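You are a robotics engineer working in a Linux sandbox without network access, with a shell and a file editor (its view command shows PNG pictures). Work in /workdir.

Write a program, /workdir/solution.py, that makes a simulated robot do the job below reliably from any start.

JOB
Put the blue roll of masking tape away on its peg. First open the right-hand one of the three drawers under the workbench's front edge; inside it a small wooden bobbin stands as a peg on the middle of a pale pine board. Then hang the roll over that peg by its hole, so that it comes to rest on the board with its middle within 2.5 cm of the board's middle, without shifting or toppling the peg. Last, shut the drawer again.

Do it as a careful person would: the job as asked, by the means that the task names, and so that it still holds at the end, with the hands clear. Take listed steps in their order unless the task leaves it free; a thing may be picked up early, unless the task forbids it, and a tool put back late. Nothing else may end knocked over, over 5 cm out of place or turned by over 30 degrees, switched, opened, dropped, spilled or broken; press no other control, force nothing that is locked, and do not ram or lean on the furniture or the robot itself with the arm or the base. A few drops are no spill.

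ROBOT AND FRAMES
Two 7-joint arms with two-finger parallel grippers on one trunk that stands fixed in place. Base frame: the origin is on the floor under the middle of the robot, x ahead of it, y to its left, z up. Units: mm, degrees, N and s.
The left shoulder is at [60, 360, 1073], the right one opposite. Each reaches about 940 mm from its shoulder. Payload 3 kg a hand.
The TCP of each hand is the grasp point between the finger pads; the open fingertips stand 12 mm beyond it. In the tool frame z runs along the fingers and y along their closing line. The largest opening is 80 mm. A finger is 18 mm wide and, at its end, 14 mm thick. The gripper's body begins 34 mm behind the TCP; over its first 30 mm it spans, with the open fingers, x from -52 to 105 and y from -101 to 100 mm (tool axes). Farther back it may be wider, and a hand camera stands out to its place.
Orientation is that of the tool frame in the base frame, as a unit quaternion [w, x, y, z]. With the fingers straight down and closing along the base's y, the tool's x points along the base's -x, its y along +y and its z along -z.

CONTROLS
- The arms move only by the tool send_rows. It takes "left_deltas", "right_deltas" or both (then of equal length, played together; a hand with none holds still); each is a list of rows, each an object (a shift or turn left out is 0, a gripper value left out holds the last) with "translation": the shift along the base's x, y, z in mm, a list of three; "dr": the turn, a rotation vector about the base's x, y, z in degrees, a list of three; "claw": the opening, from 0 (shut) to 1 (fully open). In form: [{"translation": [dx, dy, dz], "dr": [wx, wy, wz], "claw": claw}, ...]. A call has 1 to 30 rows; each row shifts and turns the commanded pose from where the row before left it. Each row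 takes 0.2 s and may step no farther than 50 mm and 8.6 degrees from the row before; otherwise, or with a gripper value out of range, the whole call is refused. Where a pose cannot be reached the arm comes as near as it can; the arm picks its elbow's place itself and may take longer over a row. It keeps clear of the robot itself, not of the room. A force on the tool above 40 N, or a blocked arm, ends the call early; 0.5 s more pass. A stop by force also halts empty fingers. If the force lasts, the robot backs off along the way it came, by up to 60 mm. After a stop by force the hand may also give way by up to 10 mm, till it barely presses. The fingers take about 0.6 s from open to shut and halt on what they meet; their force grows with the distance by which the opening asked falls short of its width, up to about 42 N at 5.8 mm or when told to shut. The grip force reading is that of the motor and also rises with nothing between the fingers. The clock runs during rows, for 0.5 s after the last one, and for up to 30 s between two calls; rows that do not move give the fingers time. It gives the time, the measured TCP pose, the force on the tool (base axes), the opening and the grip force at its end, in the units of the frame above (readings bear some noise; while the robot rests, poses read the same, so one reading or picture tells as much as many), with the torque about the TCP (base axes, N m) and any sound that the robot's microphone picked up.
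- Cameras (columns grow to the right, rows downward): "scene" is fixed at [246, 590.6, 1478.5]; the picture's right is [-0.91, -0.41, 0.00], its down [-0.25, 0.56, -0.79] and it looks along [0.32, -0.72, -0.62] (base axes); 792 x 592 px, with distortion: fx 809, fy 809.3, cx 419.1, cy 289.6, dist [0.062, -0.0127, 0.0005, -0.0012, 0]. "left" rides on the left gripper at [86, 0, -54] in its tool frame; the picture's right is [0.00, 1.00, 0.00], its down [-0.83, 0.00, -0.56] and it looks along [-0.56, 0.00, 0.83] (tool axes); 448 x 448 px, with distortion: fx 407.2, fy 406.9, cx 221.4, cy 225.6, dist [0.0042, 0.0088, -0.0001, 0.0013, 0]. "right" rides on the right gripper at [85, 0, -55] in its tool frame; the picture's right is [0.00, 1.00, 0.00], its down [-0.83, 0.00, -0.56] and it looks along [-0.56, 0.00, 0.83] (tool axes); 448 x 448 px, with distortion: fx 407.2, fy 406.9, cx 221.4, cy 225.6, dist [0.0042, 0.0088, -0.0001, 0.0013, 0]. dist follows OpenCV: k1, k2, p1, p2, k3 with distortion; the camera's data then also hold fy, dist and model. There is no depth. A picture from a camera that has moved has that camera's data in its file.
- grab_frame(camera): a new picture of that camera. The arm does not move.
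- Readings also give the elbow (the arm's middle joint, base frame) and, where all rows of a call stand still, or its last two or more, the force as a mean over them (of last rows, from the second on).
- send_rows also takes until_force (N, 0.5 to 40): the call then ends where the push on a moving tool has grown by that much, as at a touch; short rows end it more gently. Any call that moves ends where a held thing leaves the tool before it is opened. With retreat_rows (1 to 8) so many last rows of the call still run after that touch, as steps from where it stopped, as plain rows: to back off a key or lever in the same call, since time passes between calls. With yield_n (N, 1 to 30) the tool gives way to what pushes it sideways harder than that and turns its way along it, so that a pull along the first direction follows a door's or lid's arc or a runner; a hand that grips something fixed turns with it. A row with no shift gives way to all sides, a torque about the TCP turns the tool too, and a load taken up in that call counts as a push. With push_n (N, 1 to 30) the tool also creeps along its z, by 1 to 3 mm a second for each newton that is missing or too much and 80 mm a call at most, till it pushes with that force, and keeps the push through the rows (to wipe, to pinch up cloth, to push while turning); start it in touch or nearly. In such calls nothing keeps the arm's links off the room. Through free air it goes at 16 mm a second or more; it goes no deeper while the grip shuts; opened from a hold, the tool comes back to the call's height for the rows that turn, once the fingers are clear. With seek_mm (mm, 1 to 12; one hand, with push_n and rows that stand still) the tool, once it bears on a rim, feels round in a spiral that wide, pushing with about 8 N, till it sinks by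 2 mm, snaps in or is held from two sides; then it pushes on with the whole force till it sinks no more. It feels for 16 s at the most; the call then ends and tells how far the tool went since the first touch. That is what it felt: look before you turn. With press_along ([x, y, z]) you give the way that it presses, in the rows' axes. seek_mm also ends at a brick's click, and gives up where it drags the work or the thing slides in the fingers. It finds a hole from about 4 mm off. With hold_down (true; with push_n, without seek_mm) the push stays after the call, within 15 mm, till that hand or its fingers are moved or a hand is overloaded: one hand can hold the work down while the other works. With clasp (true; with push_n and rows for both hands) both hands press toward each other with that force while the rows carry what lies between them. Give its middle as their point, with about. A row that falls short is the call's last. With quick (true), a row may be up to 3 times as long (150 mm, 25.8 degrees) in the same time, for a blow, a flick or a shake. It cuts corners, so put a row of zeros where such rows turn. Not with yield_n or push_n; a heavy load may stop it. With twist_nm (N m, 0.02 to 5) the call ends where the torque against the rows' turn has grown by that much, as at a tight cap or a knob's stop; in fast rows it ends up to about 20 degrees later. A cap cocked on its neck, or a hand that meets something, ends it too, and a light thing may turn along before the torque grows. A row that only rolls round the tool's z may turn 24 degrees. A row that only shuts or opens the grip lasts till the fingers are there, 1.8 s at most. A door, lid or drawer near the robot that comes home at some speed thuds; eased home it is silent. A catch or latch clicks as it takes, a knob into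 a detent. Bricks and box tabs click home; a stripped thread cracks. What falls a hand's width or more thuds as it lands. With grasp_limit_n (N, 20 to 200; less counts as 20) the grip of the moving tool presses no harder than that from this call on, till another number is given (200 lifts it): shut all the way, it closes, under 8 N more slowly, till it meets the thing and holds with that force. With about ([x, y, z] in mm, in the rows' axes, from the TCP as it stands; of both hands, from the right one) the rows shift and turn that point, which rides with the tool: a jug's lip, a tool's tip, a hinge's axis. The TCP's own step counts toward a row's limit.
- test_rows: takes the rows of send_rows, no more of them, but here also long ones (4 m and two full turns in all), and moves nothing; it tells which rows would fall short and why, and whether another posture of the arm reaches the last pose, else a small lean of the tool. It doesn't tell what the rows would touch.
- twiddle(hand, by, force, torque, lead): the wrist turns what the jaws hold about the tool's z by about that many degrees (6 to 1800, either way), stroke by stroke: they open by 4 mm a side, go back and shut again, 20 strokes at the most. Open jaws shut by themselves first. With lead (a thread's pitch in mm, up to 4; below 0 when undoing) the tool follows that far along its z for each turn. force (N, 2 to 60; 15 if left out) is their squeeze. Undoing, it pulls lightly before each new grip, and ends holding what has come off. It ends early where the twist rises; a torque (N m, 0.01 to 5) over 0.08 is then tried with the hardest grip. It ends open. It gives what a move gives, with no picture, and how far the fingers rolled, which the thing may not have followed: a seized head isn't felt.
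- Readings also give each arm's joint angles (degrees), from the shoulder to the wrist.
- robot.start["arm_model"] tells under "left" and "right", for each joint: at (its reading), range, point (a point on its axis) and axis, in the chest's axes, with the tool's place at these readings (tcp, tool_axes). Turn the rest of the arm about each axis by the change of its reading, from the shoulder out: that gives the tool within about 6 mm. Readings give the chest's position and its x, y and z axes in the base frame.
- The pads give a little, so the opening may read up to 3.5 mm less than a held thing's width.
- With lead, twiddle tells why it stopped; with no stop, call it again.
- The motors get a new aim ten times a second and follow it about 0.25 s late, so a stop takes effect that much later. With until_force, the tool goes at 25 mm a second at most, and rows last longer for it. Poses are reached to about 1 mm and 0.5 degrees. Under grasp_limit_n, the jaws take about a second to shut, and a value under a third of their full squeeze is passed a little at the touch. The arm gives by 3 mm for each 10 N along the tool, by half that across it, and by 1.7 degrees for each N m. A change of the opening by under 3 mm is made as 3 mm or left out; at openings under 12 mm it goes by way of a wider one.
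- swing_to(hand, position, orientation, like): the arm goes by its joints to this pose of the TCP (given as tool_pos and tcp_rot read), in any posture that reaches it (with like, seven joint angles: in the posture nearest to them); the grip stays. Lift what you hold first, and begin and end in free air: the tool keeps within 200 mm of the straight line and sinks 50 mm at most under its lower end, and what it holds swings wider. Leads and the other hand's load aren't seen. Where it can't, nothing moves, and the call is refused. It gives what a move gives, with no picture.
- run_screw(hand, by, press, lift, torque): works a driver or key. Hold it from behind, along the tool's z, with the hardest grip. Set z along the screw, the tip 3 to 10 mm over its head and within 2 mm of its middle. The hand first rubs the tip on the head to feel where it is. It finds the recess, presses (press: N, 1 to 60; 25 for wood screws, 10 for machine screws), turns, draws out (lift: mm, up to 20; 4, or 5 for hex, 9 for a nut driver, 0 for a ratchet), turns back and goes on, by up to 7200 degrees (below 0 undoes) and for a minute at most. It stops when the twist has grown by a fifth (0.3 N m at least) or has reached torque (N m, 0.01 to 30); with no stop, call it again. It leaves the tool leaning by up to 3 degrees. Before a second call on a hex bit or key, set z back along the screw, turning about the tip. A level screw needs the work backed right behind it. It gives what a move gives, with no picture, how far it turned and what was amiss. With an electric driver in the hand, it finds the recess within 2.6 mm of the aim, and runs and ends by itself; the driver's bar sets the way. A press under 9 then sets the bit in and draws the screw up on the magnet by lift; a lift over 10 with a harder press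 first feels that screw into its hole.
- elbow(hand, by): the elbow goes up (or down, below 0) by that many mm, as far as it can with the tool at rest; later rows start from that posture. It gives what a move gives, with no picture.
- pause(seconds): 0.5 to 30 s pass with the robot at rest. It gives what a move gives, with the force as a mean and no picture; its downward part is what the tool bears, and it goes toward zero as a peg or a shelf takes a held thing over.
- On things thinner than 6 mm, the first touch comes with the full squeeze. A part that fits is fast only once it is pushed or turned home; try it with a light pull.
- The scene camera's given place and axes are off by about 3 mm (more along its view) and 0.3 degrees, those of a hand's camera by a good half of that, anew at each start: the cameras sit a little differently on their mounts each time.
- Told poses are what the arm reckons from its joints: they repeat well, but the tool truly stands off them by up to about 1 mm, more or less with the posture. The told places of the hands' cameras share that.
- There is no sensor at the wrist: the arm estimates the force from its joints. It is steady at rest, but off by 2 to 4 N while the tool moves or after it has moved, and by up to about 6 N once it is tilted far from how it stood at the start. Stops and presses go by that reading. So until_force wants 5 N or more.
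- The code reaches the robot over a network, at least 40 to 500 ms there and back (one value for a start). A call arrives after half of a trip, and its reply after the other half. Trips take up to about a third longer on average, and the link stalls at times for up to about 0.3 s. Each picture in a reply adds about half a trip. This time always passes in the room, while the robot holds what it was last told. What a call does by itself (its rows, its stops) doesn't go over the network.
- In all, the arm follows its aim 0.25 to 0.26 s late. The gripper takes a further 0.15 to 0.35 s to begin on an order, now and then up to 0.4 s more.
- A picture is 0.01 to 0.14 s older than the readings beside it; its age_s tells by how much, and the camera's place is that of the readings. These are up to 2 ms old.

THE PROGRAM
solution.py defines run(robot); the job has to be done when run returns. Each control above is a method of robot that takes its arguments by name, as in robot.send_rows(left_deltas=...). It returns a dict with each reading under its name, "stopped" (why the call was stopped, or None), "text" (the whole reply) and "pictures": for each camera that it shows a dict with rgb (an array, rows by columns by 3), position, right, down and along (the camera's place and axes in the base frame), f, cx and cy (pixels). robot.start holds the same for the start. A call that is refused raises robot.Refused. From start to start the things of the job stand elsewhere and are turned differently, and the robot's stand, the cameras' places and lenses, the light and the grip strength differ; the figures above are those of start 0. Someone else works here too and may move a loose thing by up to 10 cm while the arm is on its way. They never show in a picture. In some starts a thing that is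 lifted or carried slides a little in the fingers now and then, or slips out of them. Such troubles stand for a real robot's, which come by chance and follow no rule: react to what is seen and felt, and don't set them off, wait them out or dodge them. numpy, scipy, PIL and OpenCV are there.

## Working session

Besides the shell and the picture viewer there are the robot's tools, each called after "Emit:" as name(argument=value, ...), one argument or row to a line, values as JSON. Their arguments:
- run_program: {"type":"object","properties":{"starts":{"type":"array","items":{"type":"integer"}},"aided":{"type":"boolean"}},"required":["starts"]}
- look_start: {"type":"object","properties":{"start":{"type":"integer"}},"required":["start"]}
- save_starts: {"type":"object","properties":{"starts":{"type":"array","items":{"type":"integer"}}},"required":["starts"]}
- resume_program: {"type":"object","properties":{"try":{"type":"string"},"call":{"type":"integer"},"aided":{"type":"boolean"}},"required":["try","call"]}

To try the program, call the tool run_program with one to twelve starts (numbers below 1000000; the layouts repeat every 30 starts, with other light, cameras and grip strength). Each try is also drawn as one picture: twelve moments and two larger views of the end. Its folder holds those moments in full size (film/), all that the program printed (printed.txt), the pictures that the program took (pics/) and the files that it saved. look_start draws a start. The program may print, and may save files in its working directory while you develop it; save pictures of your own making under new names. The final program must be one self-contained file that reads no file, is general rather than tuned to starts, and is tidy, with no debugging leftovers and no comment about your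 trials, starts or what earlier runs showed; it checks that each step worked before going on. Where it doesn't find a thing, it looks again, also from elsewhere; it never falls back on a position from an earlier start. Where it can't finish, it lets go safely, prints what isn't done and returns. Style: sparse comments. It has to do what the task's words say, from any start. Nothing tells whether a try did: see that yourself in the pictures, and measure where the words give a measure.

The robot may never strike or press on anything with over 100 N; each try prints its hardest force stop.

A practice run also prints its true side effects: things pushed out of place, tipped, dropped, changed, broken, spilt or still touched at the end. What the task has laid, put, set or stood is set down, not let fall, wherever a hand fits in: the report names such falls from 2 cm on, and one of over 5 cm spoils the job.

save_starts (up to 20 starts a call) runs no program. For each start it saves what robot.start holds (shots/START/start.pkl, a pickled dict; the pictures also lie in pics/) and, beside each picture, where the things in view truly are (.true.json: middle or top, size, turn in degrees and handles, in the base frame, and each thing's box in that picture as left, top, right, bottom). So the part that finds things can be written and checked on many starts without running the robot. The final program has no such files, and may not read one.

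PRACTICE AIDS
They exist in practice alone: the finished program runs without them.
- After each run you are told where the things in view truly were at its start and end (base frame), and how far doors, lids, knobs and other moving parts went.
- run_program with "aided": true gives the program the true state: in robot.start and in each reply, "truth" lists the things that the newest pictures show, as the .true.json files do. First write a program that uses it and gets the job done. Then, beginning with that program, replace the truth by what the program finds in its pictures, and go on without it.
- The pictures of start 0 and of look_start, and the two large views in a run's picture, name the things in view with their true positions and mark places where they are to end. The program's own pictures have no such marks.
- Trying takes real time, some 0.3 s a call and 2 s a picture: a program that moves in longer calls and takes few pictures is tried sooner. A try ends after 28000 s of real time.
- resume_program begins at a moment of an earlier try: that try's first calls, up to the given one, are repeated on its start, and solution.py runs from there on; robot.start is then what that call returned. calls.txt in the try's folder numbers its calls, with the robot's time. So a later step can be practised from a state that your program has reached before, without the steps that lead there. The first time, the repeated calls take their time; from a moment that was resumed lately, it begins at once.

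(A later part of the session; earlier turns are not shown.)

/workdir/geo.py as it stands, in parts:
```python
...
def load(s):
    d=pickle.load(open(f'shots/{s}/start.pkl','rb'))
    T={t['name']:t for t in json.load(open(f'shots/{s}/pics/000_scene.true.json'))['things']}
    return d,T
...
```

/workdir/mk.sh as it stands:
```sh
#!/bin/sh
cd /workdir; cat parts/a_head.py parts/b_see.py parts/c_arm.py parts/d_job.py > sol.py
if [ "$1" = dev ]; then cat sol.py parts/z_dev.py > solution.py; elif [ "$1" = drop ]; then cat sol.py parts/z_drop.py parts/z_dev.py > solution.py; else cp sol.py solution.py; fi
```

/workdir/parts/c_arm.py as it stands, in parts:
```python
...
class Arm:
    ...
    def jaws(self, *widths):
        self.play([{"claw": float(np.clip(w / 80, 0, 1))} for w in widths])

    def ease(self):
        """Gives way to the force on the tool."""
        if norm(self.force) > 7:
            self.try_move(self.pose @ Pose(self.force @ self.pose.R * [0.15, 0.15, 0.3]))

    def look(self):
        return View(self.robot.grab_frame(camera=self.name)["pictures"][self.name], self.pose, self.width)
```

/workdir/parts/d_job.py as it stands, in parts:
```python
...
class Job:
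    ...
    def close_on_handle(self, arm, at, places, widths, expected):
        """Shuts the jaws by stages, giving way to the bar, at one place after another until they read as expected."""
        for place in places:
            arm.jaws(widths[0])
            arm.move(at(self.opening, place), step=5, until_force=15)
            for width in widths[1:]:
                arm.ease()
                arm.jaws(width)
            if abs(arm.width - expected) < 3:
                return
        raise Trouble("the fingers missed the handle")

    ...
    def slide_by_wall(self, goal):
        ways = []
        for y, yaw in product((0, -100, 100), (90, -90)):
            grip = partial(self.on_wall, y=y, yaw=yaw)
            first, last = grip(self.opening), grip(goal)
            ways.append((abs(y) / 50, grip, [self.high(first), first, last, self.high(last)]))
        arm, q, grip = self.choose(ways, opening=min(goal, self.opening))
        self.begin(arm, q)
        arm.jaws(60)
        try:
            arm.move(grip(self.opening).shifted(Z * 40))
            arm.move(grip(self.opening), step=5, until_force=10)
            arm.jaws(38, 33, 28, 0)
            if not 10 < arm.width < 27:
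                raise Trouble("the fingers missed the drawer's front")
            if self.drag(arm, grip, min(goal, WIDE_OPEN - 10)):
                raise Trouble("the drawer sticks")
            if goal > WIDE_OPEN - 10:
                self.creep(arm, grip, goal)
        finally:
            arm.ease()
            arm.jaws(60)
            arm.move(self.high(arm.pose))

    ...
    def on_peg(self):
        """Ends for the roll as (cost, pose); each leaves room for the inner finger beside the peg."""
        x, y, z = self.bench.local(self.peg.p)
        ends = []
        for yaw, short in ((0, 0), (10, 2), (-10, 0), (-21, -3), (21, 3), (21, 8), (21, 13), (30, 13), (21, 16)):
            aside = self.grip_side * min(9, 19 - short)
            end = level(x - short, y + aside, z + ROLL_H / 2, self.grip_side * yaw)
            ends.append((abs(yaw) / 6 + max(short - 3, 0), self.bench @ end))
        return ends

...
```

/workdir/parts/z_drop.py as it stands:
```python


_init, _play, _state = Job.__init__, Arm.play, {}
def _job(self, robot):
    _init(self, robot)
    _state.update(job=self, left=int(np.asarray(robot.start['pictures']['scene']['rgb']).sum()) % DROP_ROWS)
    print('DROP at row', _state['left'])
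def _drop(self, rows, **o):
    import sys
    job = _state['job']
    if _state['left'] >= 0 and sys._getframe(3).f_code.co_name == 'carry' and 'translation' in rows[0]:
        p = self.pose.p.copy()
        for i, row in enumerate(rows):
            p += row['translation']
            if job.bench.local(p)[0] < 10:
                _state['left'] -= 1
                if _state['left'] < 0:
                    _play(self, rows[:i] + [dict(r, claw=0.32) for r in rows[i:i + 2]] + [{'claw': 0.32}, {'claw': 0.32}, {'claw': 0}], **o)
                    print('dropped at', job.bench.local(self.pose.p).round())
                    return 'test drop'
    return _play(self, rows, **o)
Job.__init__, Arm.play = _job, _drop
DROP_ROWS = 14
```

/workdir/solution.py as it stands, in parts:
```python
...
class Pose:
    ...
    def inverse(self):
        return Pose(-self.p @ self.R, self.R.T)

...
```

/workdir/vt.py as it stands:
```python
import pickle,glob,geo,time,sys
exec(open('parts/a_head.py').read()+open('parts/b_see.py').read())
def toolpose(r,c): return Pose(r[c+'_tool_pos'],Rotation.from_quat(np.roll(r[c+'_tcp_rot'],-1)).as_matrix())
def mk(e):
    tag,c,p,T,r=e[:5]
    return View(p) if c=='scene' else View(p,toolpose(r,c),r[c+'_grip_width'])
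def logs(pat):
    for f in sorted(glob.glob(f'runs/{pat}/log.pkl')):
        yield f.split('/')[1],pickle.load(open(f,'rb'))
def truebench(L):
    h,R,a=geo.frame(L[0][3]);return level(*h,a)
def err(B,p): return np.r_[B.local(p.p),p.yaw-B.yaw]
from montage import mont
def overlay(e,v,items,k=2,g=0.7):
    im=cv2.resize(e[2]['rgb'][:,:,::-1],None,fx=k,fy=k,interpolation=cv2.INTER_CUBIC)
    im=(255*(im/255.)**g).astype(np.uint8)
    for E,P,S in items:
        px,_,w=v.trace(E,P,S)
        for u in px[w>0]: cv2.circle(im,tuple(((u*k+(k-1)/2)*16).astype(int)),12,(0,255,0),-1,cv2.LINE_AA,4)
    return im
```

View /workdir/v/a.png

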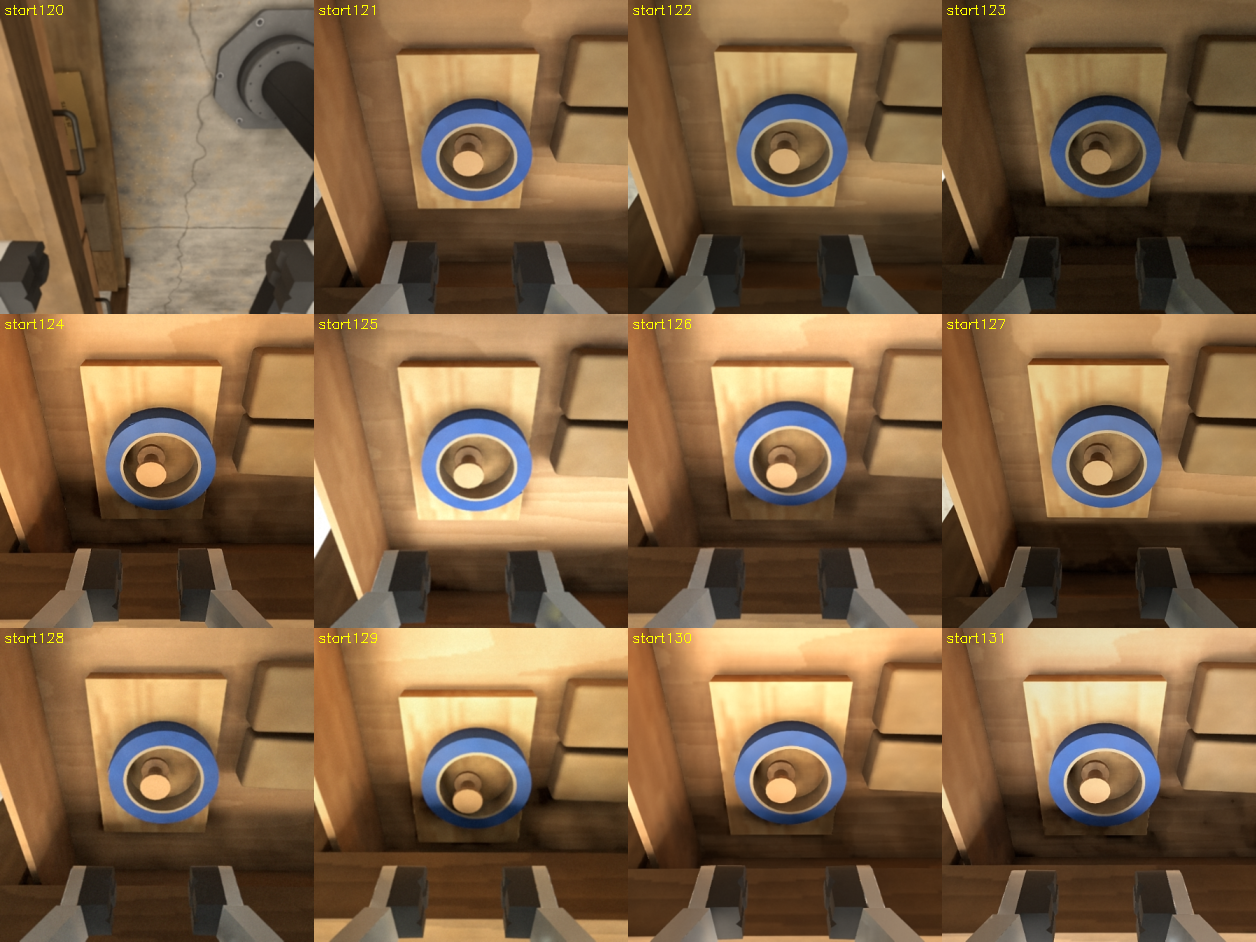

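Emit:
run_program(
  starts=[132,133,134,135,136,137,138,139,140,141,142,143],
)

```text
start 132: the program ran to its end; ended at 217 s after 112 calls; force stops 0; side effects: none; picture: runs/018_start132/film.png
truly, at the start (base frame, mm): right bench drawer middle [814.0, -60.0, 713.0], slid to 0.0 (shut 0.0, open 359.0); masking tape middle [771.0, 18.0, 873.0], turned -133.0 degrees; walnut peg middle [958.0, 241.0, 911.0], slid to 0.0 (shut 0.0, open 22.0); brass screw middle [989.0, 114.0, 916.0], turned to 0.0 degrees (shut 0.0, open 2160.0); oak frame rail middle [964.0, 296.0, 881.0], turned -96.0 degrees; screw thread middle [989.0, 114.0, 908.0], slid to 0.0 (shut 0.0, open 12.0); second brass screw middle [982.0, 50.0, 916.0], turned to 0.0 degrees (shut 0.0, open 2160.0); pencilled beech rail middle [968.0, -359.0, 873.0], turned -8.0 degrees; second screw thread middle [982.0, 50.0, 908.0], slid to 0.0 (shut 0.0, open 12.0); brass hinge leaf middle [989.0, 82.0, 905.0], turned -96.0 degrees; hinge board middle [986.0, 82.0, 881.0], turned -96.0 degrees
truly, at the end (base frame, mm): right bench drawer middle [814.0, -60.0, 713.0], slid to -0.0 (shut 0.0, open 359.0); masking tape middle [842.0, -166.0, 714.0], turned -131.0 degrees; pine shelf blank middle [841.0, -174.0, 689.0], turned -6.0 degrees; beech bobbin middle [841.0, -174.0, 720.0], turned -96.0 degrees
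truly, parts that move: right bench drawer slides from 0 (shut) to 359 (open) mm: 0 at the start, 0 to 358.6 on the way, -0 at the end; walnut peg slides from 0 (shut) to 22 (open) mm: 0 at the start, 0 to 0 on the way, 0 at the end; brass screw turns from 0 (shut) to 2160 (open) degrees: 0 at the start, 0 to 0 on the way, 0 at the end; screw thread slides from 0 (shut) to 12 (open) mm: 0 at the start, 0 to 0 on the way, 0 at the end; second brass screw turns from 0 (shut) to 2160 (open) degrees: 0 at the start, 0 to 0 on the way, 0 at the end; second screw thread slides from 0 (shut) to 12 (open) mm: 0 at the start, 0 to 0 on the way, 0 at the end
The roll hangs on its peg and the drawer is shut.

start 133: the program ran to its end; ended at 204 s after 111 calls; force stops 0; side effects: none; picture: runs/018_start133/film.png
truly, at the start (base frame, mm): right bench drawer middle [837.0, 132.0, 709.0], slid to 0.0 (shut 0.0, open 359.0); masking tape middle [779.0, 206.0, 869.0], turned -86.0 degrees
truly, at the end (base frame, mm): right bench drawer middle [837.0, 132.0, 709.0], slid to -0.0 (shut 0.0, open 359.0); masking tape middle [918.0, 36.0, 710.0], turned -89.0 degrees; pine shelf blank middle [919.0, 27.0, 685.0], turned 3.0 degrees; beech bobbin middle [919.0, 27.0, 715.0], turned -87.0 degrees
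truly, parts that move: right bench drawer slides from 0 (shut) to 359 (open) mm: 0 at the start, 0 to 358.4 on the way, -0 at the end; second screw thread slides from 0 (shut) to 12 (open) mm: 0 at the start, 0 to 0 on the way, 0 at the end; second brass screw turns from 0 (shut) to 2160 (open) degrees: 0 at the start, 0 to 0 on the way, 0 at the end; screw thread slides from 0 (shut) to 12 (open) mm: 0 at the start, 0 to 0 on the way, 0 at the end; brass screw turns from 0 (shut) to 2160 (open) degrees: 0 at the start, 0 to 0 on the way, 0 at the end; walnut peg slides from 0 (shut) to 22 (open) mm: 0 at the start, 0 to 0 on the way, 0 at the end
The roll hangs on its peg and the drawer is shut.

start 134: the program ran to its end; ended at 235 s after 116 calls; force stops 0; side effects: none; picture: runs/018_start134/film.png
truly, at the start (base frame, mm): right bench drawer middle [852.0, 7.0, 704.0], slid to 0.0 (shut 0.0, open 359.0); masking tape middle [776.0, -195.0, 864.0], turned -33.0 degrees
truly, at the end (base frame, mm): right bench drawer middle [852.0, 7.0, 704.0], slid to -0.0 (shut 0.0, open 359.0); masking tape middle [793.0, -143.0, 705.0], turned -28.0 degrees; pine shelf blank middle [792.0, -150.0, 680.0], turned -6.0 degrees; beech bobbin middle [792.0, -152.0, 711.0], turned -96.0 degrees; cork block middle [730.0, 5.0, 685.0], turned -97.0 degrees
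truly, parts that move: right bench drawer slides from 0 (shut) to 359 (open) mm: 0 at the start, 0 to 358.4 on the way, -0 at the end; second screw thread slides from 0 (shut) to 12 (open) mm: 0 at the start, 0 to 0 on the way, 0 at the end; screw thread slides from 0 (shut) to 12 (open) mm: 0 at the start, 0 to 0 on the way, 0 at the end; second brass screw turns from 0 (shut) to 2160 (open) degrees: 0 at the start, 0 to 0 on the way, 0 at the end; brass screw turns from 0 (shut) to 2160 (open) degrees: 0 at the start, 0 to 0 on the way, 0 at the end
The roll hangs on its peg and the drawer is shut.

start 135: the program ran to its end; ended at 237 s after 139 calls; force stops 0; side effects: none; picture: runs/018_start135/film.png
truly, at the start (base frame, mm): right bench drawer middle [804.0, 66.0, 703.0], slid to 0.0 (shut 0.0, open 359.0); masking tape middle [646.0, 240.0, 863.0], turned -154.0 degrees
truly, at the end (base frame, mm): right bench drawer middle [804.0, 66.0, 703.0], slid to -0.0 (shut 0.0, open 359.0); masking tape middle [882.0, -38.0, 704.0], turned -165.0 degrees; pine shelf blank middle [881.0, -45.0, 679.0], turned -1.0 degrees; beech bobbin middle [881.0, -45.0, 710.0], turned -91.0 degrees
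truly, parts that move: right bench drawer slides from 0 (shut) to 359 (open) mm: 0 at the start, 0 to 358.8 on the way, -0 at the end; second screw thread slides from 0 (shut) to 12 (open) mm: 0 at the start, 0 to 0 on the way, 0 at the end; second brass screw turns from 0 (shut) to 2160 (open) degrees: 0 at the start, 0 to 0 on the way, 0 at the end; screw thread slides from 0 (shut) to 12 (open) mm: 0 at the start, 0 to 0 on the way, 0 at the end; walnut peg slides from 0 (shut) to 22 (open) mm: 0 at the start, 0 to 0 on the way, 0 at the end; brass screw turns from 0 (shut) to 2160 (open) degrees: 0 at the start, 0 to 0 on the way, 0 at the end
Looking for the roll again: the left arm did not get through (stopped in row 6 (left hand): the held thing left the tool).
The roll hangs on its peg and the drawer is shut.

start 136: the program ran to its end; ended at 198 s after 111 calls; force stops 0; side effects: none; picture: runs/018_start136/film.png
truly, at the start (base frame, mm): right bench drawer middle [800.0, 127.0, 716.0], slid to 0.0 (shut 0.0, open 359.0); masking tape middle [790.0, -7.0, 876.0], turned 73.0 degrees
truly, at the end (base frame, mm): right bench drawer middle [800.0, 127.0, 716.0], slid to -0.0 (shut 0.0, open 359.0); masking tape middle [912.0, 38.0, 717.0], turned 88.0 degrees; pine shelf blank middle [911.0, 29.0, 692.0], turned 7.0 degrees; beech bobbin middle [911.0, 29.0, 723.0], turned -83.0 degrees
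truly, parts that move: right bench drawer slides from 0 (shut) to 359 (open) mm: 0 at the start, 0 to 358.8 on the way, -0 at the end; second screw thread slides from 0 (shut) to 12 (open) mm: 0 at the start, 0 to 0 on the way, 0 at the end; second brass screw turns from 0 (shut) to 2160 (open) degrees: 0 at the start, 0 to 0 on the way, 0 at the end; screw thread slides from 0 (shut) to 12 (open) mm: 0 at the start, 0 to 0 on the way, 0 at the end
The roll hangs on its peg and the drawer is shut.

start 137: the program ran to its end; ended at 279 s after 131 calls; force stops 0; side effects: none; picture: runs/018_start137/film.png
truly, at the start (base frame, mm): right bench drawer middle [775.0, 32.0, 716.0], slid to 0.0 (shut 0.0, open 359.0); masking tape middle [745.0, 179.0, 876.0], turned -70.0 degrees; walnut peg middle [873.0, 351.0, 915.0], slid to 0.0 (shut 0.0, open 22.0); oak frame rail middle [871.0, 406.0, 884.0], turned -88.0 degrees; brass screw middle [923.0, 230.0, 919.0], turned to 0.0 degrees (shut 0.0, open 2160.0); screw thread middle [923.0, 230.0, 912.0], slid to 0.0 (shut 0.0, open 12.0); second brass screw middle [925.0, 166.0, 919.0], turned to 0.0 degrees (shut 0.0, open 2160.0); brass hinge leaf middle [927.0, 198.0, 908.0], turned -88.0 degrees; second screw thread middle [925.0, 166.0, 912.0], slid to 0.0 (shut 0.0, open 12.0)
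truly, at the end (base frame, mm): right bench drawer middle [775.0, 32.0, 716.0], slid to -0.0 (shut 0.0, open 359.0); masking tape middle [795.0, -69.0, 717.0], turned -72.0 degrees; pine shelf blank middle [795.0, -77.0, 692.0], turned 2.0 degrees; beech bobbin middle [795.0, -77.0, 723.0], turned -88.0 degrees
truly, parts that move: right bench drawer slides from 0 (shut) to 359 (open) mm: 0 at the start, 0 to 358.8 on the way, -0 at the end; walnut peg slides from 0 (shut) to 22 (open) mm: 0 at the start, 0 to 0 on the way, 0 at the end; brass screw turns from 0 (shut) to 2160 (open) degrees: 0 at the start, 0 to 0 on the way, 0 at the end; screw thread slides from 0 (shut) to 12 (open) mm: 0 at the start, 0 to 0 on the way, 0 at the end; second brass screw turns from 0 (shut) to 2160 (open) degrees: 0 at the start, 0 to 0 on the way, 0 at the end; second screw thread slides from 0 (shut) to 12 (open) mm: 0 at the start, 0 to 0 on the way, 0 at the end; second wire nail slides from 0 (shut) to 22 (open) mm: 0 at the start, 0 to 0 on the way, 0 at the end; middle bench drawer slides from 0 (shut) to 359 (open) mm: 0 at the start, 0 to 0 on the way, 0 at the end
Looking for the roll again: the roll is no longer where it was.
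The roll hangs on its peg and the drawer is shut.

start 138: the program ran to its end; ended at 241 s after 115 calls; force stops 0; side effects: none; picture: runs/018_start138/film.png
truly, at the start (base frame, mm): right bench drawer middle [1004.0, 23.0, 706.0], slid to 0.0 (shut 0.0, open 359.0); masking tape middle [884.0, 1.0, 866.0], turned -178.0 degrees
truly, at the end (base frame, mm): right bench drawer middle [1004.0, 23.0, 706.0], slid to -0.0 (shut 0.0, open 359.0); masking tape middle [1066.0, -75.0, 707.0], turned -177.0 degrees; pine shelf blank middle [1067.0, -82.0, 682.0], turned 5.0 degrees; beech bobbin middle [1067.0, -82.0, 713.0], turned -85.0 degrees
truly, parts that move: right bench drawer slides from 0 (shut) to 359 (open) mm: 0 at the start, 0 to 358.8 on the way, -0 at the end; second screw thread slides from 0 (shut) to 12 (open) mm: 0 at the start, 0 to 0 on the way, 0 at the end; second brass screw turns from 0 (shut) to 2160 (open) degrees: 0 at the start, 0 to 0 on the way, 0 at the end; screw thread slides from 0 (shut) to 12 (open) mm: 0 at the start, 0 to 0 on the way, 0 at the end; brass screw turns from 0 (shut) to 2160 (open) degrees: 0 at the start, 0 to 0 on the way, 0 at the end; walnut peg slides from 0 (shut) to 22 (open) mm: 0 at the start, 0 to 0 on the way, 0 at the end
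The roll hangs on its peg and the drawer is shut.

start 139: the program ran to its end; ended at 243 s after 137 calls; force stops 0; side effects: none; picture: runs/018_start139/film.png
truly, at the start (base frame, mm): right bench drawer middle [812.0, 42.0, 706.0], slid to 0.0 (shut 0.0, open 359.0); masking tape middle [798.0, -113.0, 867.0], turned -33.0 degrees
truly, at the end (base frame, mm): right bench drawer middle [812.0, 42.0, 706.0], slid to -0.0 (shut 0.0, open 359.0); masking tape middle [799.0, -58.0, 708.0], turned -31.0 degrees; pine shelf blank middle [797.0, -68.0, 683.0], turned -2.0 degrees; beech bobbin middle [797.0, -68.0, 713.0], turned -92.0 degrees
truly, parts that move: right bench drawer slides from 0 (shut) to 359 (open) mm: 0 at the start, 0 to 358.8 on the way, -0 at the end; second screw thread slides from 0 (shut) to 12 (open) mm: 0 at the start, 0 to 0 on the way, 0 at the end; screw thread slides from 0 (shut) to 12 (open) mm: 0 at the start, 0 to 0 on the way, 0 at the end; walnut peg slides from 0 (shut) to 22 (open) mm: 0 at the start, 0 to 0 on the way, 0 at the end; second brass screw turns from 0 (shut) to 2160 (open) degrees: 0 at the start, 0 to 0 on the way, 0 at the end; brass screw turns from 0 (shut) to 2160 (open) degrees: 0 at the start, 0 to 0 on the way, 0 at the end
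Looking for the roll again: the roll is no longer where it was.
The roll hangs on its peg and the drawer is shut.

start 140: the program ran to its end; ended at 221 s after 114 calls; force stops 0; side effects: none; picture: runs/018_start140/film.png
truly, at the start (base frame, mm): right bench drawer middle [788.0, 48.0, 708.0], slid to 0.0 (shut 0.0, open 359.0); masking tape middle [642.0, 284.0, 868.0], turned 21.0 degrees; pencilled beech rail middle [984.0, -225.0, 868.0], turned 0.0 degrees; oak frame rail middle [883.0, 422.0, 875.0], turned -88.0 degrees; cherry panel middle [966.0, -25.0, 864.0], turned -85.0 degrees
truly, at the end (base frame, mm): right bench drawer middle [788.0, 48.0, 708.0], slid to -0.0 (shut 0.0, open 359.0); masking tape middle [872.0, -51.0, 709.0], turned 8.0 degrees; pine shelf blank middle [870.0, -59.0, 684.0], turned 2.0 degrees; beech bobbin middle [870.0, -59.0, 714.0], turned -88.0 degrees
truly, parts that move: right bench drawer slides from 0 (shut) to 359 (open) mm: 0 at the start, 0 to 358.4 on the way, -0 at the end; second screw thread slides from 0 (shut) to 12 (open) mm: 0 at the start, 0 to 0 on the way, 0 at the end; second brass screw turns from 0 (shut) to 2160 (open) degrees: 0 at the start, 0 to 0 on the way, 0 at the end; screw thread slides from 0 (shut) to 12 (open) mm: 0 at the start, 0 to 0 on the way, 0 at the end; brass screw turns from 0 (shut) to 2160 (open) degrees: 0 at the start, 0 to 0 on the way, 0 at the end; walnut peg slides from 0 (shut) to 22 (open) mm: 0 at the start, 0 to 0 on the way, 0 at the end; second wire nail slides from 0 (shut) to 22 (open) mm: 0 at the start, 0 to 0 on the way, 0 at the end; middle bench drawer slides from 0 (shut) to 359 (open) mm: 0 at the start, 0 to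 0 on the way, 0 at the end
The roll hangs on its peg and the drawer is shut.

start 141: the program ran to its end; ended at 229 s after 129 calls; force stops 0; side effects: none; picture: runs/018_start141/film.png
truly, at the start (base frame, mm): right bench drawer middle [916.0, -42.0, 711.0], slid to 0.0 (shut 0.0, open 359.0); masking tape middle [784.0, 13.0, 871.0], turned 37.0 degrees
truly, at the end (base frame, mm): right bench drawer middle [916.0, -42.0, 711.0], slid to -0.0 (shut 0.0, open 359.0); masking tape middle [1025.0, -159.0, 712.0], turned 41.0 degrees; pine shelf blank middle [1040.0, -164.0, 687.0], turned -5.0 degrees; beech bobbin middle [1040.0, -164.0, 717.0], turned -95.0 degrees
truly, parts that move: right bench drawer slides from 0 (shut) to 359 (open) mm: 0 at the start, 0 to 358.6 on the way, -0 at the end; second screw thread slides from 0 (shut) to 12 (open) mm: 0 at the start, 0 to 0 on the way, 0 at the end; screw thread slides from 0 (shut) to 12 (open) mm: 0 at the start, 0 to 0 on the way, 0 at the end; second brass screw turns from 0 (shut) to 2160 (open) degrees: 0 at the start, 0 to 0 on the way, 0 at the end; walnut peg slides from 0 (shut) to 22 (open) mm: 0 at the start, 0 to 0 on the way, 0 at the end; brass screw turns from 0 (shut) to 2160 (open) degrees: 0 at the start, 0 to 0 on the way, 0 at the end
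Looking for the roll again: the roll is no longer where it was.
The roll hangs on its peg and the drawer is shut.

start 142: the program ran to its end; ended at 233 s after 137 calls; force stops 1, the hardest at 40 N; side effects: none; picture: runs/018_start142/film.png
truly, at the start (base frame, mm): right bench drawer middle [791.0, 6.0, 715.0], slid to 0.0 (shut 0.0, open 359.0); masking tape middle [724.0, 47.0, 875.0], turned -144.0 degrees
truly, at the end (base frame, mm): right bench drawer middle [791.0, 6.0, 715.0], slid to -0.0 (shut 0.0, open 359.0); masking tape middle [784.0, -96.0, 716.0], turned -138.0 degrees; pine shelf blank middle [784.0, -104.0, 691.0], turned 0.0 degrees; beech bobbin middle [784.0, -104.0, 722.0], turned -90.0 degrees
truly, parts that move: right bench drawer slides from 0 (shut) to 359 (open) mm: 0 at the start, 0 to 358.8 on the way, -0 at the end; second screw thread slides from 0 (shut) to 12 (open) mm: 0 at the start, 0 to 0 on the way, 0 at the end; second brass screw turns from 0 (shut) to 2160 (open) degrees: 0 at the start, 0 to 0 on the way, 0 at the end; screw thread slides from 0 (shut) to 12 (open) mm: 0 at the start, 0 to 0 on the way, 0 at the end; brass screw turns from 0 (shut) to 2160 (open) degrees: 0 at the start, 0 to 0 on the way, 0 at the end; walnut peg slides from 0 (shut) to 22 (open) mm: 0 at the start, 0 to 0 on the way, 0 at the end
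Looking for the roll again: the left arm did not get through (stopped in row 5 (left hand): the held thing left the tool).
The roll hangs on its peg and the drawer is shut.

start 143: the program ran to its end; ended at 243 s after 114 calls; force stops 0; side effects: none; picture: runs/018_start143/film.png
truly, at the start (base frame, mm): right bench drawer middle [933.0, 43.0, 719.0], slid to 0.0 (shut 0.0, open 359.0); masking tape middle [852.0, 84.0, 879.0], turned -178.0 degrees
truly, at the end (base frame, mm): right bench drawer middle [933.0, 43.0, 719.0], slid to -0.0 (shut 0.0, open 359.0); masking tape middle [1059.0, -54.0, 720.0], turned -171.0 degrees; pine shelf blank middle [1059.0, -65.0, 695.0], turned 1.0 degrees; beech bobbin middle [1059.0, -65.0, 725.0], turned -89.0 degrees
truly, parts that move: right bench drawer slides from 0 (shut) to 359 (open) mm: 0 at the start, 0 to 358.8 on the way, -0 at the end; second screw thread slides from 0 (shut) to 12 (open) mm: 0 at the start, 0 to 0 on the way, 0 at the end; second brass screw turns from 0 (shut) to 2160 (open) degrees: 0 at the start, 0 to 0 on the way, 0 at the end; screw thread slides from 0 (shut) to 12 (open) mm: 0 at the start, 0 to 0 on the way, 0 at the end; brass screw turns from 0 (shut) to 2160 (open) degrees: 0 at the start, 0 to 0 on the way, 0 at the end; walnut peg slides from 0 (shut) to 22 (open) mm: 0 at the start, 0 to 0 on the way, 0 at the end
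The roll hangs on its peg and the drawer is shut.
```

```bash
cd /workdir; cp solution.py final_v1.py; cp parts/d_job.py parts/d_job4.py; ./mk.sh dev; python3 - <<'E'
from vt import *
np.set_printoptions(precision=1,suppress=True,linewidth=200)
L=pickle.load(open('runs/014_start20/log.pkl','rb'));e=L[19];v=mk(e);tool=toolpose(e[4],e[1])
eye=tool.inverse()@v.eye
def back(u,w,x):
    r=eye.R@np.r_[(np.array([u,w])-v.middle)/v.focus,1];return eye.p+r*(x-eye.p[0])/r[0]
for nm,(u,w),x in (('tip outer',(295,355),9),('tip outer R',(748,355),9),('pad back',(365,585),9),('pad back outer',(270,588),9),('shoulder',(240,595),9),('shoulder R',(815,595),9),('arm',(155,700),9.3),('arm end',(75,798),9.6),('arm R',(958,760),9.5)):
    print(nm,back(100+u/4-.4,248+w/4-.4,x))
E
```

```text
tip outer [  9.  -10.2  10.4]
tip outer R [ 9.  17.4 10.4]
pad back [ 9.  -5.  -5.1]
pad back outer [  9.  -10.   -5.3]
shoulder [  9.  -11.5  -5.7]
shoulder R [ 9.  18.8 -5.7]
arm [  9.3 -14.9 -11.6]
arm end [  9.6 -17.8 -16.6]
arm R [  9.5  24.1 -14.7]
```

Emit:
run_program(
  starts=[134,123,142],
  aided=true,
)

```text
start 134: the program ran to its end; ended at 236 s after 114 calls; force stops 0; side effects: none; picture: runs/019_start134/film.png
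truly, at the start (base frame, mm): right bench drawer middle [852.0, 7.0, 704.0], slid to 0.0 (shut 0.0, open 359.0); masking tape middle [776.0, -195.0, 864.0], turned -33.0 degrees
truly, at the end (base frame, mm): right bench drawer middle [852.0, 7.0, 704.0], slid to -0.0 (shut 0.0, open 359.0); masking tape middle [792.0, -143.0, 705.0], turned -29.0 degrees; pine shelf blank middle [792.0, -150.0, 680.0], turned -6.0 degrees; beech bobbin middle [791.0, -152.0, 711.0], turned -96.0 degrees; cork block middle [730.0, 5.0, 685.0], turned -97.0 degrees
truly, parts that move: right bench drawer slides from 0 (shut) to 359 (open) mm: 0 at the start, 0 to 357.7 on the way, -0 at the end; second screw thread slides from 0 (shut) to 12 (open) mm: 0 at the start, 0 to 0 on the way, 0 at the end; screw thread slides from 0 (shut) to 12 (open) mm: 0 at the start, 0 to 0 on the way, 0 at the end; second brass screw turns from 0 (shut) to 2160 (open) degrees: 0 at the start, 0 to 0 on the way, 0 at the end; brass screw turns from 0 (shut) to 2160 (open) degrees: 0 at the start, 0 to 0 on the way, 0 at the end
The roll hangs on its peg and the drawer is shut.

start 123: the program ran to its end; ended at 225 s after 111 calls; force stops 0; side effects: none; picture: runs/019_start123/film.png
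truly, at the start (base frame, mm): right bench drawer middle [844.0, 26.0, 713.0], slid to 0.0 (shut 0.0, open 359.0); masking tape middle [786.0, 271.0, 873.0], turned 11.0 degrees
truly, at the end (base frame, mm): right bench drawer middle [844.0, 26.0, 713.0], slid to -0.0 (shut 0.0, open 359.0); masking tape middle [909.0, -81.0, 714.0], turned -4.0 degrees; pine shelf blank middle [907.0, -88.0, 689.0], turned -4.0 degrees; beech bobbin middle [907.0, -88.0, 719.0], turned -94.0 degrees
truly, parts that move: right bench drawer slides from 0 (shut) to 359 (open) mm: 0 at the start, 0 to 358.8 on the way, -0 at the end; second screw thread slides from 0 (shut) to 12 (open) mm: 0 at the start, 0 to 0 on the way, 0 at the end; second brass screw turns from 0 (shut) to 2160 (open) degrees: 0 at the start, 0 to 0 on the way, 0 at the end; screw thread slides from 0 (shut) to 12 (open) mm: 0 at the start, 0 to 0 on the way, 0 at the end; brass screw turns from 0 (shut) to 2160 (open) degrees: 0 at the start, 0 to 0 on the way, 0 at the end; walnut peg slides from 0 (shut) to 22 (open) mm: 0 at the start, 0 to 0 on the way, 0 at the end; middle bench drawer slides from 0 (shut) to 359 (open) mm: 0 at the start, 0 to 0 on the way, 0 at the end
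The roll hangs on its peg and the drawer is shut.

start 142: the program ran to its end; ended at 205 s after 111 calls; force stops 0; side effects: none; picture: runs/019_start142/film.png
truly, at the start (base frame, mm): right bench drawer middle [791.0, 6.0, 715.0], slid to 0.0 (shut 0.0, open 359.0); masking tape middle [724.0, 47.0, 875.0], turned -144.0 degrees
truly, at the end (base frame, mm): right bench drawer middle [791.0, 6.0, 715.0], slid to -0.0 (shut 0.0, open 359.0); masking tape middle [785.0, -97.0, 716.0], turned -144.0 degrees; pine shelf blank middle [785.0, -104.0, 691.0], turned 0.0 degrees; beech bobbin middle [785.0, -104.0, 722.0], turned -90.0 degrees
truly, parts that move: right bench drawer slides from 0 (shut) to 359 (open) mm: 0 at the start, 0 to 358.8 on the way, -0 at the end; second screw thread slides from 0 (shut) to 12 (open) mm: 0 at the start, 0 to 0 on the way, 0 at the end; second brass screw turns from 0 (shut) to 2160 (open) degrees: 0 at the start, 0 to 0 on the way, 0 at the end; screw thread slides from 0 (shut) to 12 (open) mm: 0 at the start, 0 to 0 on the way, 0 at the end; brass screw turns from 0 (shut) to 2160 (open) degrees: 0 at the start, 0 to 0 on the way, 0 at the end; walnut peg slides from 0 (shut) to 22 (open) mm: 0 at the start, 0 to 0 on the way, 0 at the end
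The roll hangs on its peg and the drawer is shut.
```

```bash
cd /workdir; awk '/locate_peg (left|right)/{f=1} /slide_by_wall/{if(f)exit} f' runs/019_start134/moves.txt | grep -v "begin\|park\|withdraw<plan" | sed 's/ q \[[^]]*\]//' | cut -c1-140; echo; grep -h "peg \[" runs/013_start44/moves.txt runs/008_start14/moves.txt | sed 's/.*drawer//' | uniq -c; grep -h "find_board\|find_peg" runs/013_start44/moves.txt
```

```text
   picture 4 locate_peg left tape [776.0, -195.0, 864.0] 0 drawer 357.7 peg [435.0, -117.0, 711.0]
   find_board [ 434.2 -117.7  692.7] yaw -5.2 tilt 0.0 (0.4 s)
   find_peg [ 434.6 -119.4  692.7] yaw -5.2 tilt 0.0 (0.1 s)
   picture 5 hang_roll scene tape [776.0, -195.0, 864.0] 0 drawer 357.7 peg [435.0, -117.0, 711.0]
   find_roll None (2.5 s)
104.6 left locate_roll<hang_roll [ 558.1   36.2 1100.6] F [0.3 0.2 0.1] w 80.1 
   picture 6 locate_roll left tape [776.0, -195.0, 864.0] 0 drawer 357.7 peg [435.0, -117.0, 711.0]
   find_roll [ 777.5 -198.   863.4] yaw -5.4 tilt 0.0 (0.1 s)
   plan_pick right [  3.   46.9  23.1  55.5 -16.9  80.5  42.6] -15 [  0.  -47.    5.5] yaw -0.0 tilt 180.0 (0.9 s)
113.1 right plan_move<hang_roll [ 395.8 -116.4  903.8] F [ 0.  -1.1  0.5] w 60.0 
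   picture 7 plan_move right tape [776.0, -195.0, 864.0] 0 drawer 357.7 peg [435.0, -117.0, 711.0]
   find_board [ 434.3 -116.   694.7] yaw -5.6 tilt 0.0 (0.5 s)
   find_peg [ 434.1 -116.7  694.7] yaw -5.6 tilt 0.0 (0.1 s)
121.0 right jaws<pick [ 793.7 -153.6 1040.9] F [-1.4 -0.4 -0.1] w 42.0 
122.4 right pick<move_roll [ 794.2 -154.5  969.8] F [-1.3  0.1  1.5] w 42.0 
   picture 8 pick right tape [776.0, -195.0, 864.0] 0 drawer 357.7 peg [435.0, -117.0, 711.0]
   find_roll [ 776.1 -195.4  863.4] yaw -5.4 tilt 0.0 (0.1 s)
124.4 right pick<move_roll [ 792.3 -151.5  908. ] F [-0.2 -0.7  1.6] w 42.0 
   picture 9 pick right tape [776.0, -195.0, 864.0] 0 drawer 357.7 peg [435.0, -117.0, 711.0]
   find_roll [ 776.9 -195.9  863.4] yaw -5.4 tilt 0.0 (0.1 s)
127.3 right pick<move_roll [ 793.3 -150.8  868.8] F [-0.6  0.4  0. ] w 42.0 
129.1 right jaws<pick [ 793.2 -151.2  868.6] F [-1.5 -0.3  1.3] w 16.5 
   picture 10 check_hold right tape [776.0, -195.0, 864.0] 0 drawer 357.7 peg [435.0, -117.0, 711.0]
   find_held_roll [ 775.  -193.7  866.4] yaw -20.2 tilt 0.8 (0.1 s)
   check_hold [  2.4 -46.1   2.1] yaw -0.0 tilt 179.4 (0.1 s)
   plan_carry [449.6 -63.9 708.8] yaw -15.4 tilt 179.4 (0.0 s)
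130.7 right carry<move_roll [ 792.8 -151.5  885.4] F [-1.  -0.6 -1.4] w 16.5 
   picture 11 check_hold right tape [776.0, -195.0, 882.0] 0 drawer 357.7 peg [435.0, -117.0, 711.0]
   find_held_roll [ 774.8 -193.6  884.2] yaw -20.1 tilt 0.4 (0.1 s)
   check_hold [  2.4 -45.7   1.1] yaw -0.0 tilt 179.7 (0.1 s)
136.4 right carry<move_roll [461.4  45.8 886.3] F [-1.  -0.7 -0.8] w 16.3 
   picture 12 check_hold right tape [448.0, 2.0, 882.0] 1 drawer 357.7 peg [435.0, -117.0, 711.0]
   find_held_roll [446.4   2.8 885.2] yaw -15.7 tilt 1.0 (0.1 s)
   check_hold [  2.8 -45.4   1.7] yaw 0.0 tilt 178.9 (0.1 s)
139.2 right carry<move_roll [460.1  47.9 769.8] F [-1.2 -0.2 -0.5] w 16.3 
   picture 13 check_hold right tape [447.0, 3.0, 765.0] 1 drawer 357.7 peg [435.0, -117.0, 711.0]
   find_held_roll [444.7   4.4 768.9] yaw -15.2 tilt 1.0 (0.1 s)
   check_hold [  3.5 -46.    1. ] yaw 0.0 tilt 178.7 (0.1 s)
141.9 right carry<move_roll [449.2 -64.6 769.3] F [-0.1  0.1 -0.2] w 16.3 
   picture 14 check_hold right tape [435.0, -109.0, 765.0] 1 drawer 357.7 peg [435.0, -117.0, 711.0]
   find_held_roll [ 434.3 -108.1  768.5] yaw -15.8 tilt 1.0 (0.1 s)
   check_hold [  2.5 -45.8   1.4] yaw 0.0 tilt 178.8 (0.1 s)
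145.8 right touch_down<carry [449.9 -62.9 716.6] F [-1.1  0.3 -0.6] w 16.3 
148.8 right touch_down<carry [449.4 -63.7 709.7] F [-1.9  0.5  1.3] w 16.3 stopped in row 11 (right hand): the force on the tool changed by 
150.2 right jaws<move_roll [449.4 -63.7 709.7] F [-1.8  0.3  0.8] w 27.4 
152.4 right withdraw<move_roll [449.7 -64.3 762.8] F [ 0.4 -0.6 -0.6] w 27.4 
155.3 right withdraw<move_roll [ 448.8  -63.9 1040.8] F [-0.4 -0.3  0.5] w 27.4 
163.0 left hang_roll [ 360.1 -109.7  904.1] F [-0.7  1.2  1.8] w 80.1 
   picture 15 hang_roll left tape [436.0, -108.0, 705.0] 0 drawer 357.7 peg [435.0, -117.0, 711.0]
165.4 left withdraw<hang_roll [ 359.4 -109.7 1041.1] F [-0.3  0.3 -0.7] w 80.1 
   find_roll [ 435.5 -109.8  705.4] yaw -5.4 tilt 0.0 (0.2 s)
   find_peg [ 433.4 -118.5  694.7] yaw -5.6 tilt 0.0 (0.1 s)

      1  357.3 peg [436.0, -117.0, 714.0]
      1 90.7 left begin<locate_peg [ 436.1   47.  1044.3] F [-0.9 -0.5 -1.4] w 80.0 q [ 39.  -8.   1. 132.   0.  56.  34.] 
      1  357.3 peg [436.0, -117.0, 714.0]
      1    find_peg [ 433.6 -113.1  695.2] yaw -5.4 tilt 0.0 (0.1 s)
      2  357.3 peg [436.0, -117.0, 714.0]
      1    find_peg [ 433.8 -118.   698.1] yaw -5.9 tilt 0.0 (0.1 s)
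      9  357.3 peg [436.0, -117.0, 714.0]
      1    find_peg [ 432.2 -114.   698.1] yaw -5.9 tilt 0.0 (0.1 s)
      1  0.0 peg [792.0, -151.0, 714.0]
      1  352.7 peg [440.0, -118.0, 727.0]
      1 88.0 left begin<locate_peg [ 439.9   45.6 1056.3] F [-0.2 -1.2 -0.7] w 80.0 q [ 39.  -8.   1. 130.  -0.  58.  34.] 
      1  352.7 peg [440.0, -118.0, 727.0]
      1    find_peg [ 440.  -117.2  708.9] yaw -5.6 tilt 0.0 (0.1 s)
      2  352.7 peg [440.0, -118.0, 727.0]
      1    find_peg [ 441.7 -118.8  708.2] yaw -5.8 tilt 0.0 (0.1 s)
      6  352.7 peg [440.0, -118.0, 727.0]
      1    find_peg [ 442.6 -117.9  705.7] yaw -5.7 tilt 0.0 (0.1 s)
      2  352.7 peg [440.0, -118.0, 727.0]
      1    find_peg [ 441.2 -118.8  708.4] yaw -5.8 tilt 0.0 (0.1 s)
      5  352.7 peg [440.0, -118.0, 727.0]
      1    find_peg [ 442.8 -117.8  705.7] yaw -5.7 tilt 0.0 (0.1 s)
      2  352.7 peg [440.0, -118.0, 727.0]
      1    find_peg [ 441.1 -118.7  708.8] yaw -5.8 tilt 0.0 (0.1 s)
      6  352.7 peg [440.0, -118.0, 727.0]
      1    find_peg [ 442.6 -117.9  705.7] yaw -5.8 tilt 0.0 (0.1 s)
      2  352.7 peg [440.0, -118.0, 727.0]
      1    find_peg [ 441.2 -118.4  708.8] yaw -5.8 tilt 0.0 (0.1 s)
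     12  352.7 peg [440.0, -118.0, 727.0]
      1  -0.0 peg [791.0, -152.0, 727.0]
   find_board [ 432.7 -111.6  695.2] yaw -5.4 tilt 0.0 (0.6 s)
   find_peg [ 433.6 -113.1  695.2] yaw -5.4 tilt 0.0 (0.1 s)
   find_board [ 434.9 -117.4  698.1] yaw -5.9 tilt 0.0 (0.5 s)
   find_peg [ 433.8 -118.   698.1] yaw -5.9 tilt 0.0 (0.1 s)
   find_peg [ 432.2 -114.   698.1] yaw -5.9 tilt 0.0 (0.1 s)
```

```bash
cd /workdir; python3 - <<'E'
def sub(f,a,b):
    s=open(f).read(); assert s.count(a)==1,(a,s.count(a)); open(f,'w').write(s.replace(a,b))
J='parts/d_job.py'
sub(J,"min(9, 19 - short)","min(11.5, 21 - short)")
sub(J,'''        """Shuts the jaws by stages, giving way to the bar, at one place after another until they read as expected."""
''','')
sub(J,"""            for width in widths[1:]:
                arm.ease()
                arm.jaws(width)
""","""            arm.close(*widths[1:])
""")
sub(J,"arm.jaws(38, 33, 28, 0)","arm.close(34, 28, 24, 20, 0)")
sub('parts/c_arm.py',"""    def look(self)""",'''    def close(self, *widths):
        """Shuts the jaws by stages, giving way to what they meet."""
        for width in widths:
            self.ease()
            self.jaws(width)

    def look(self)''')
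E
./mk.sh dev
```

```text
(no output)
```

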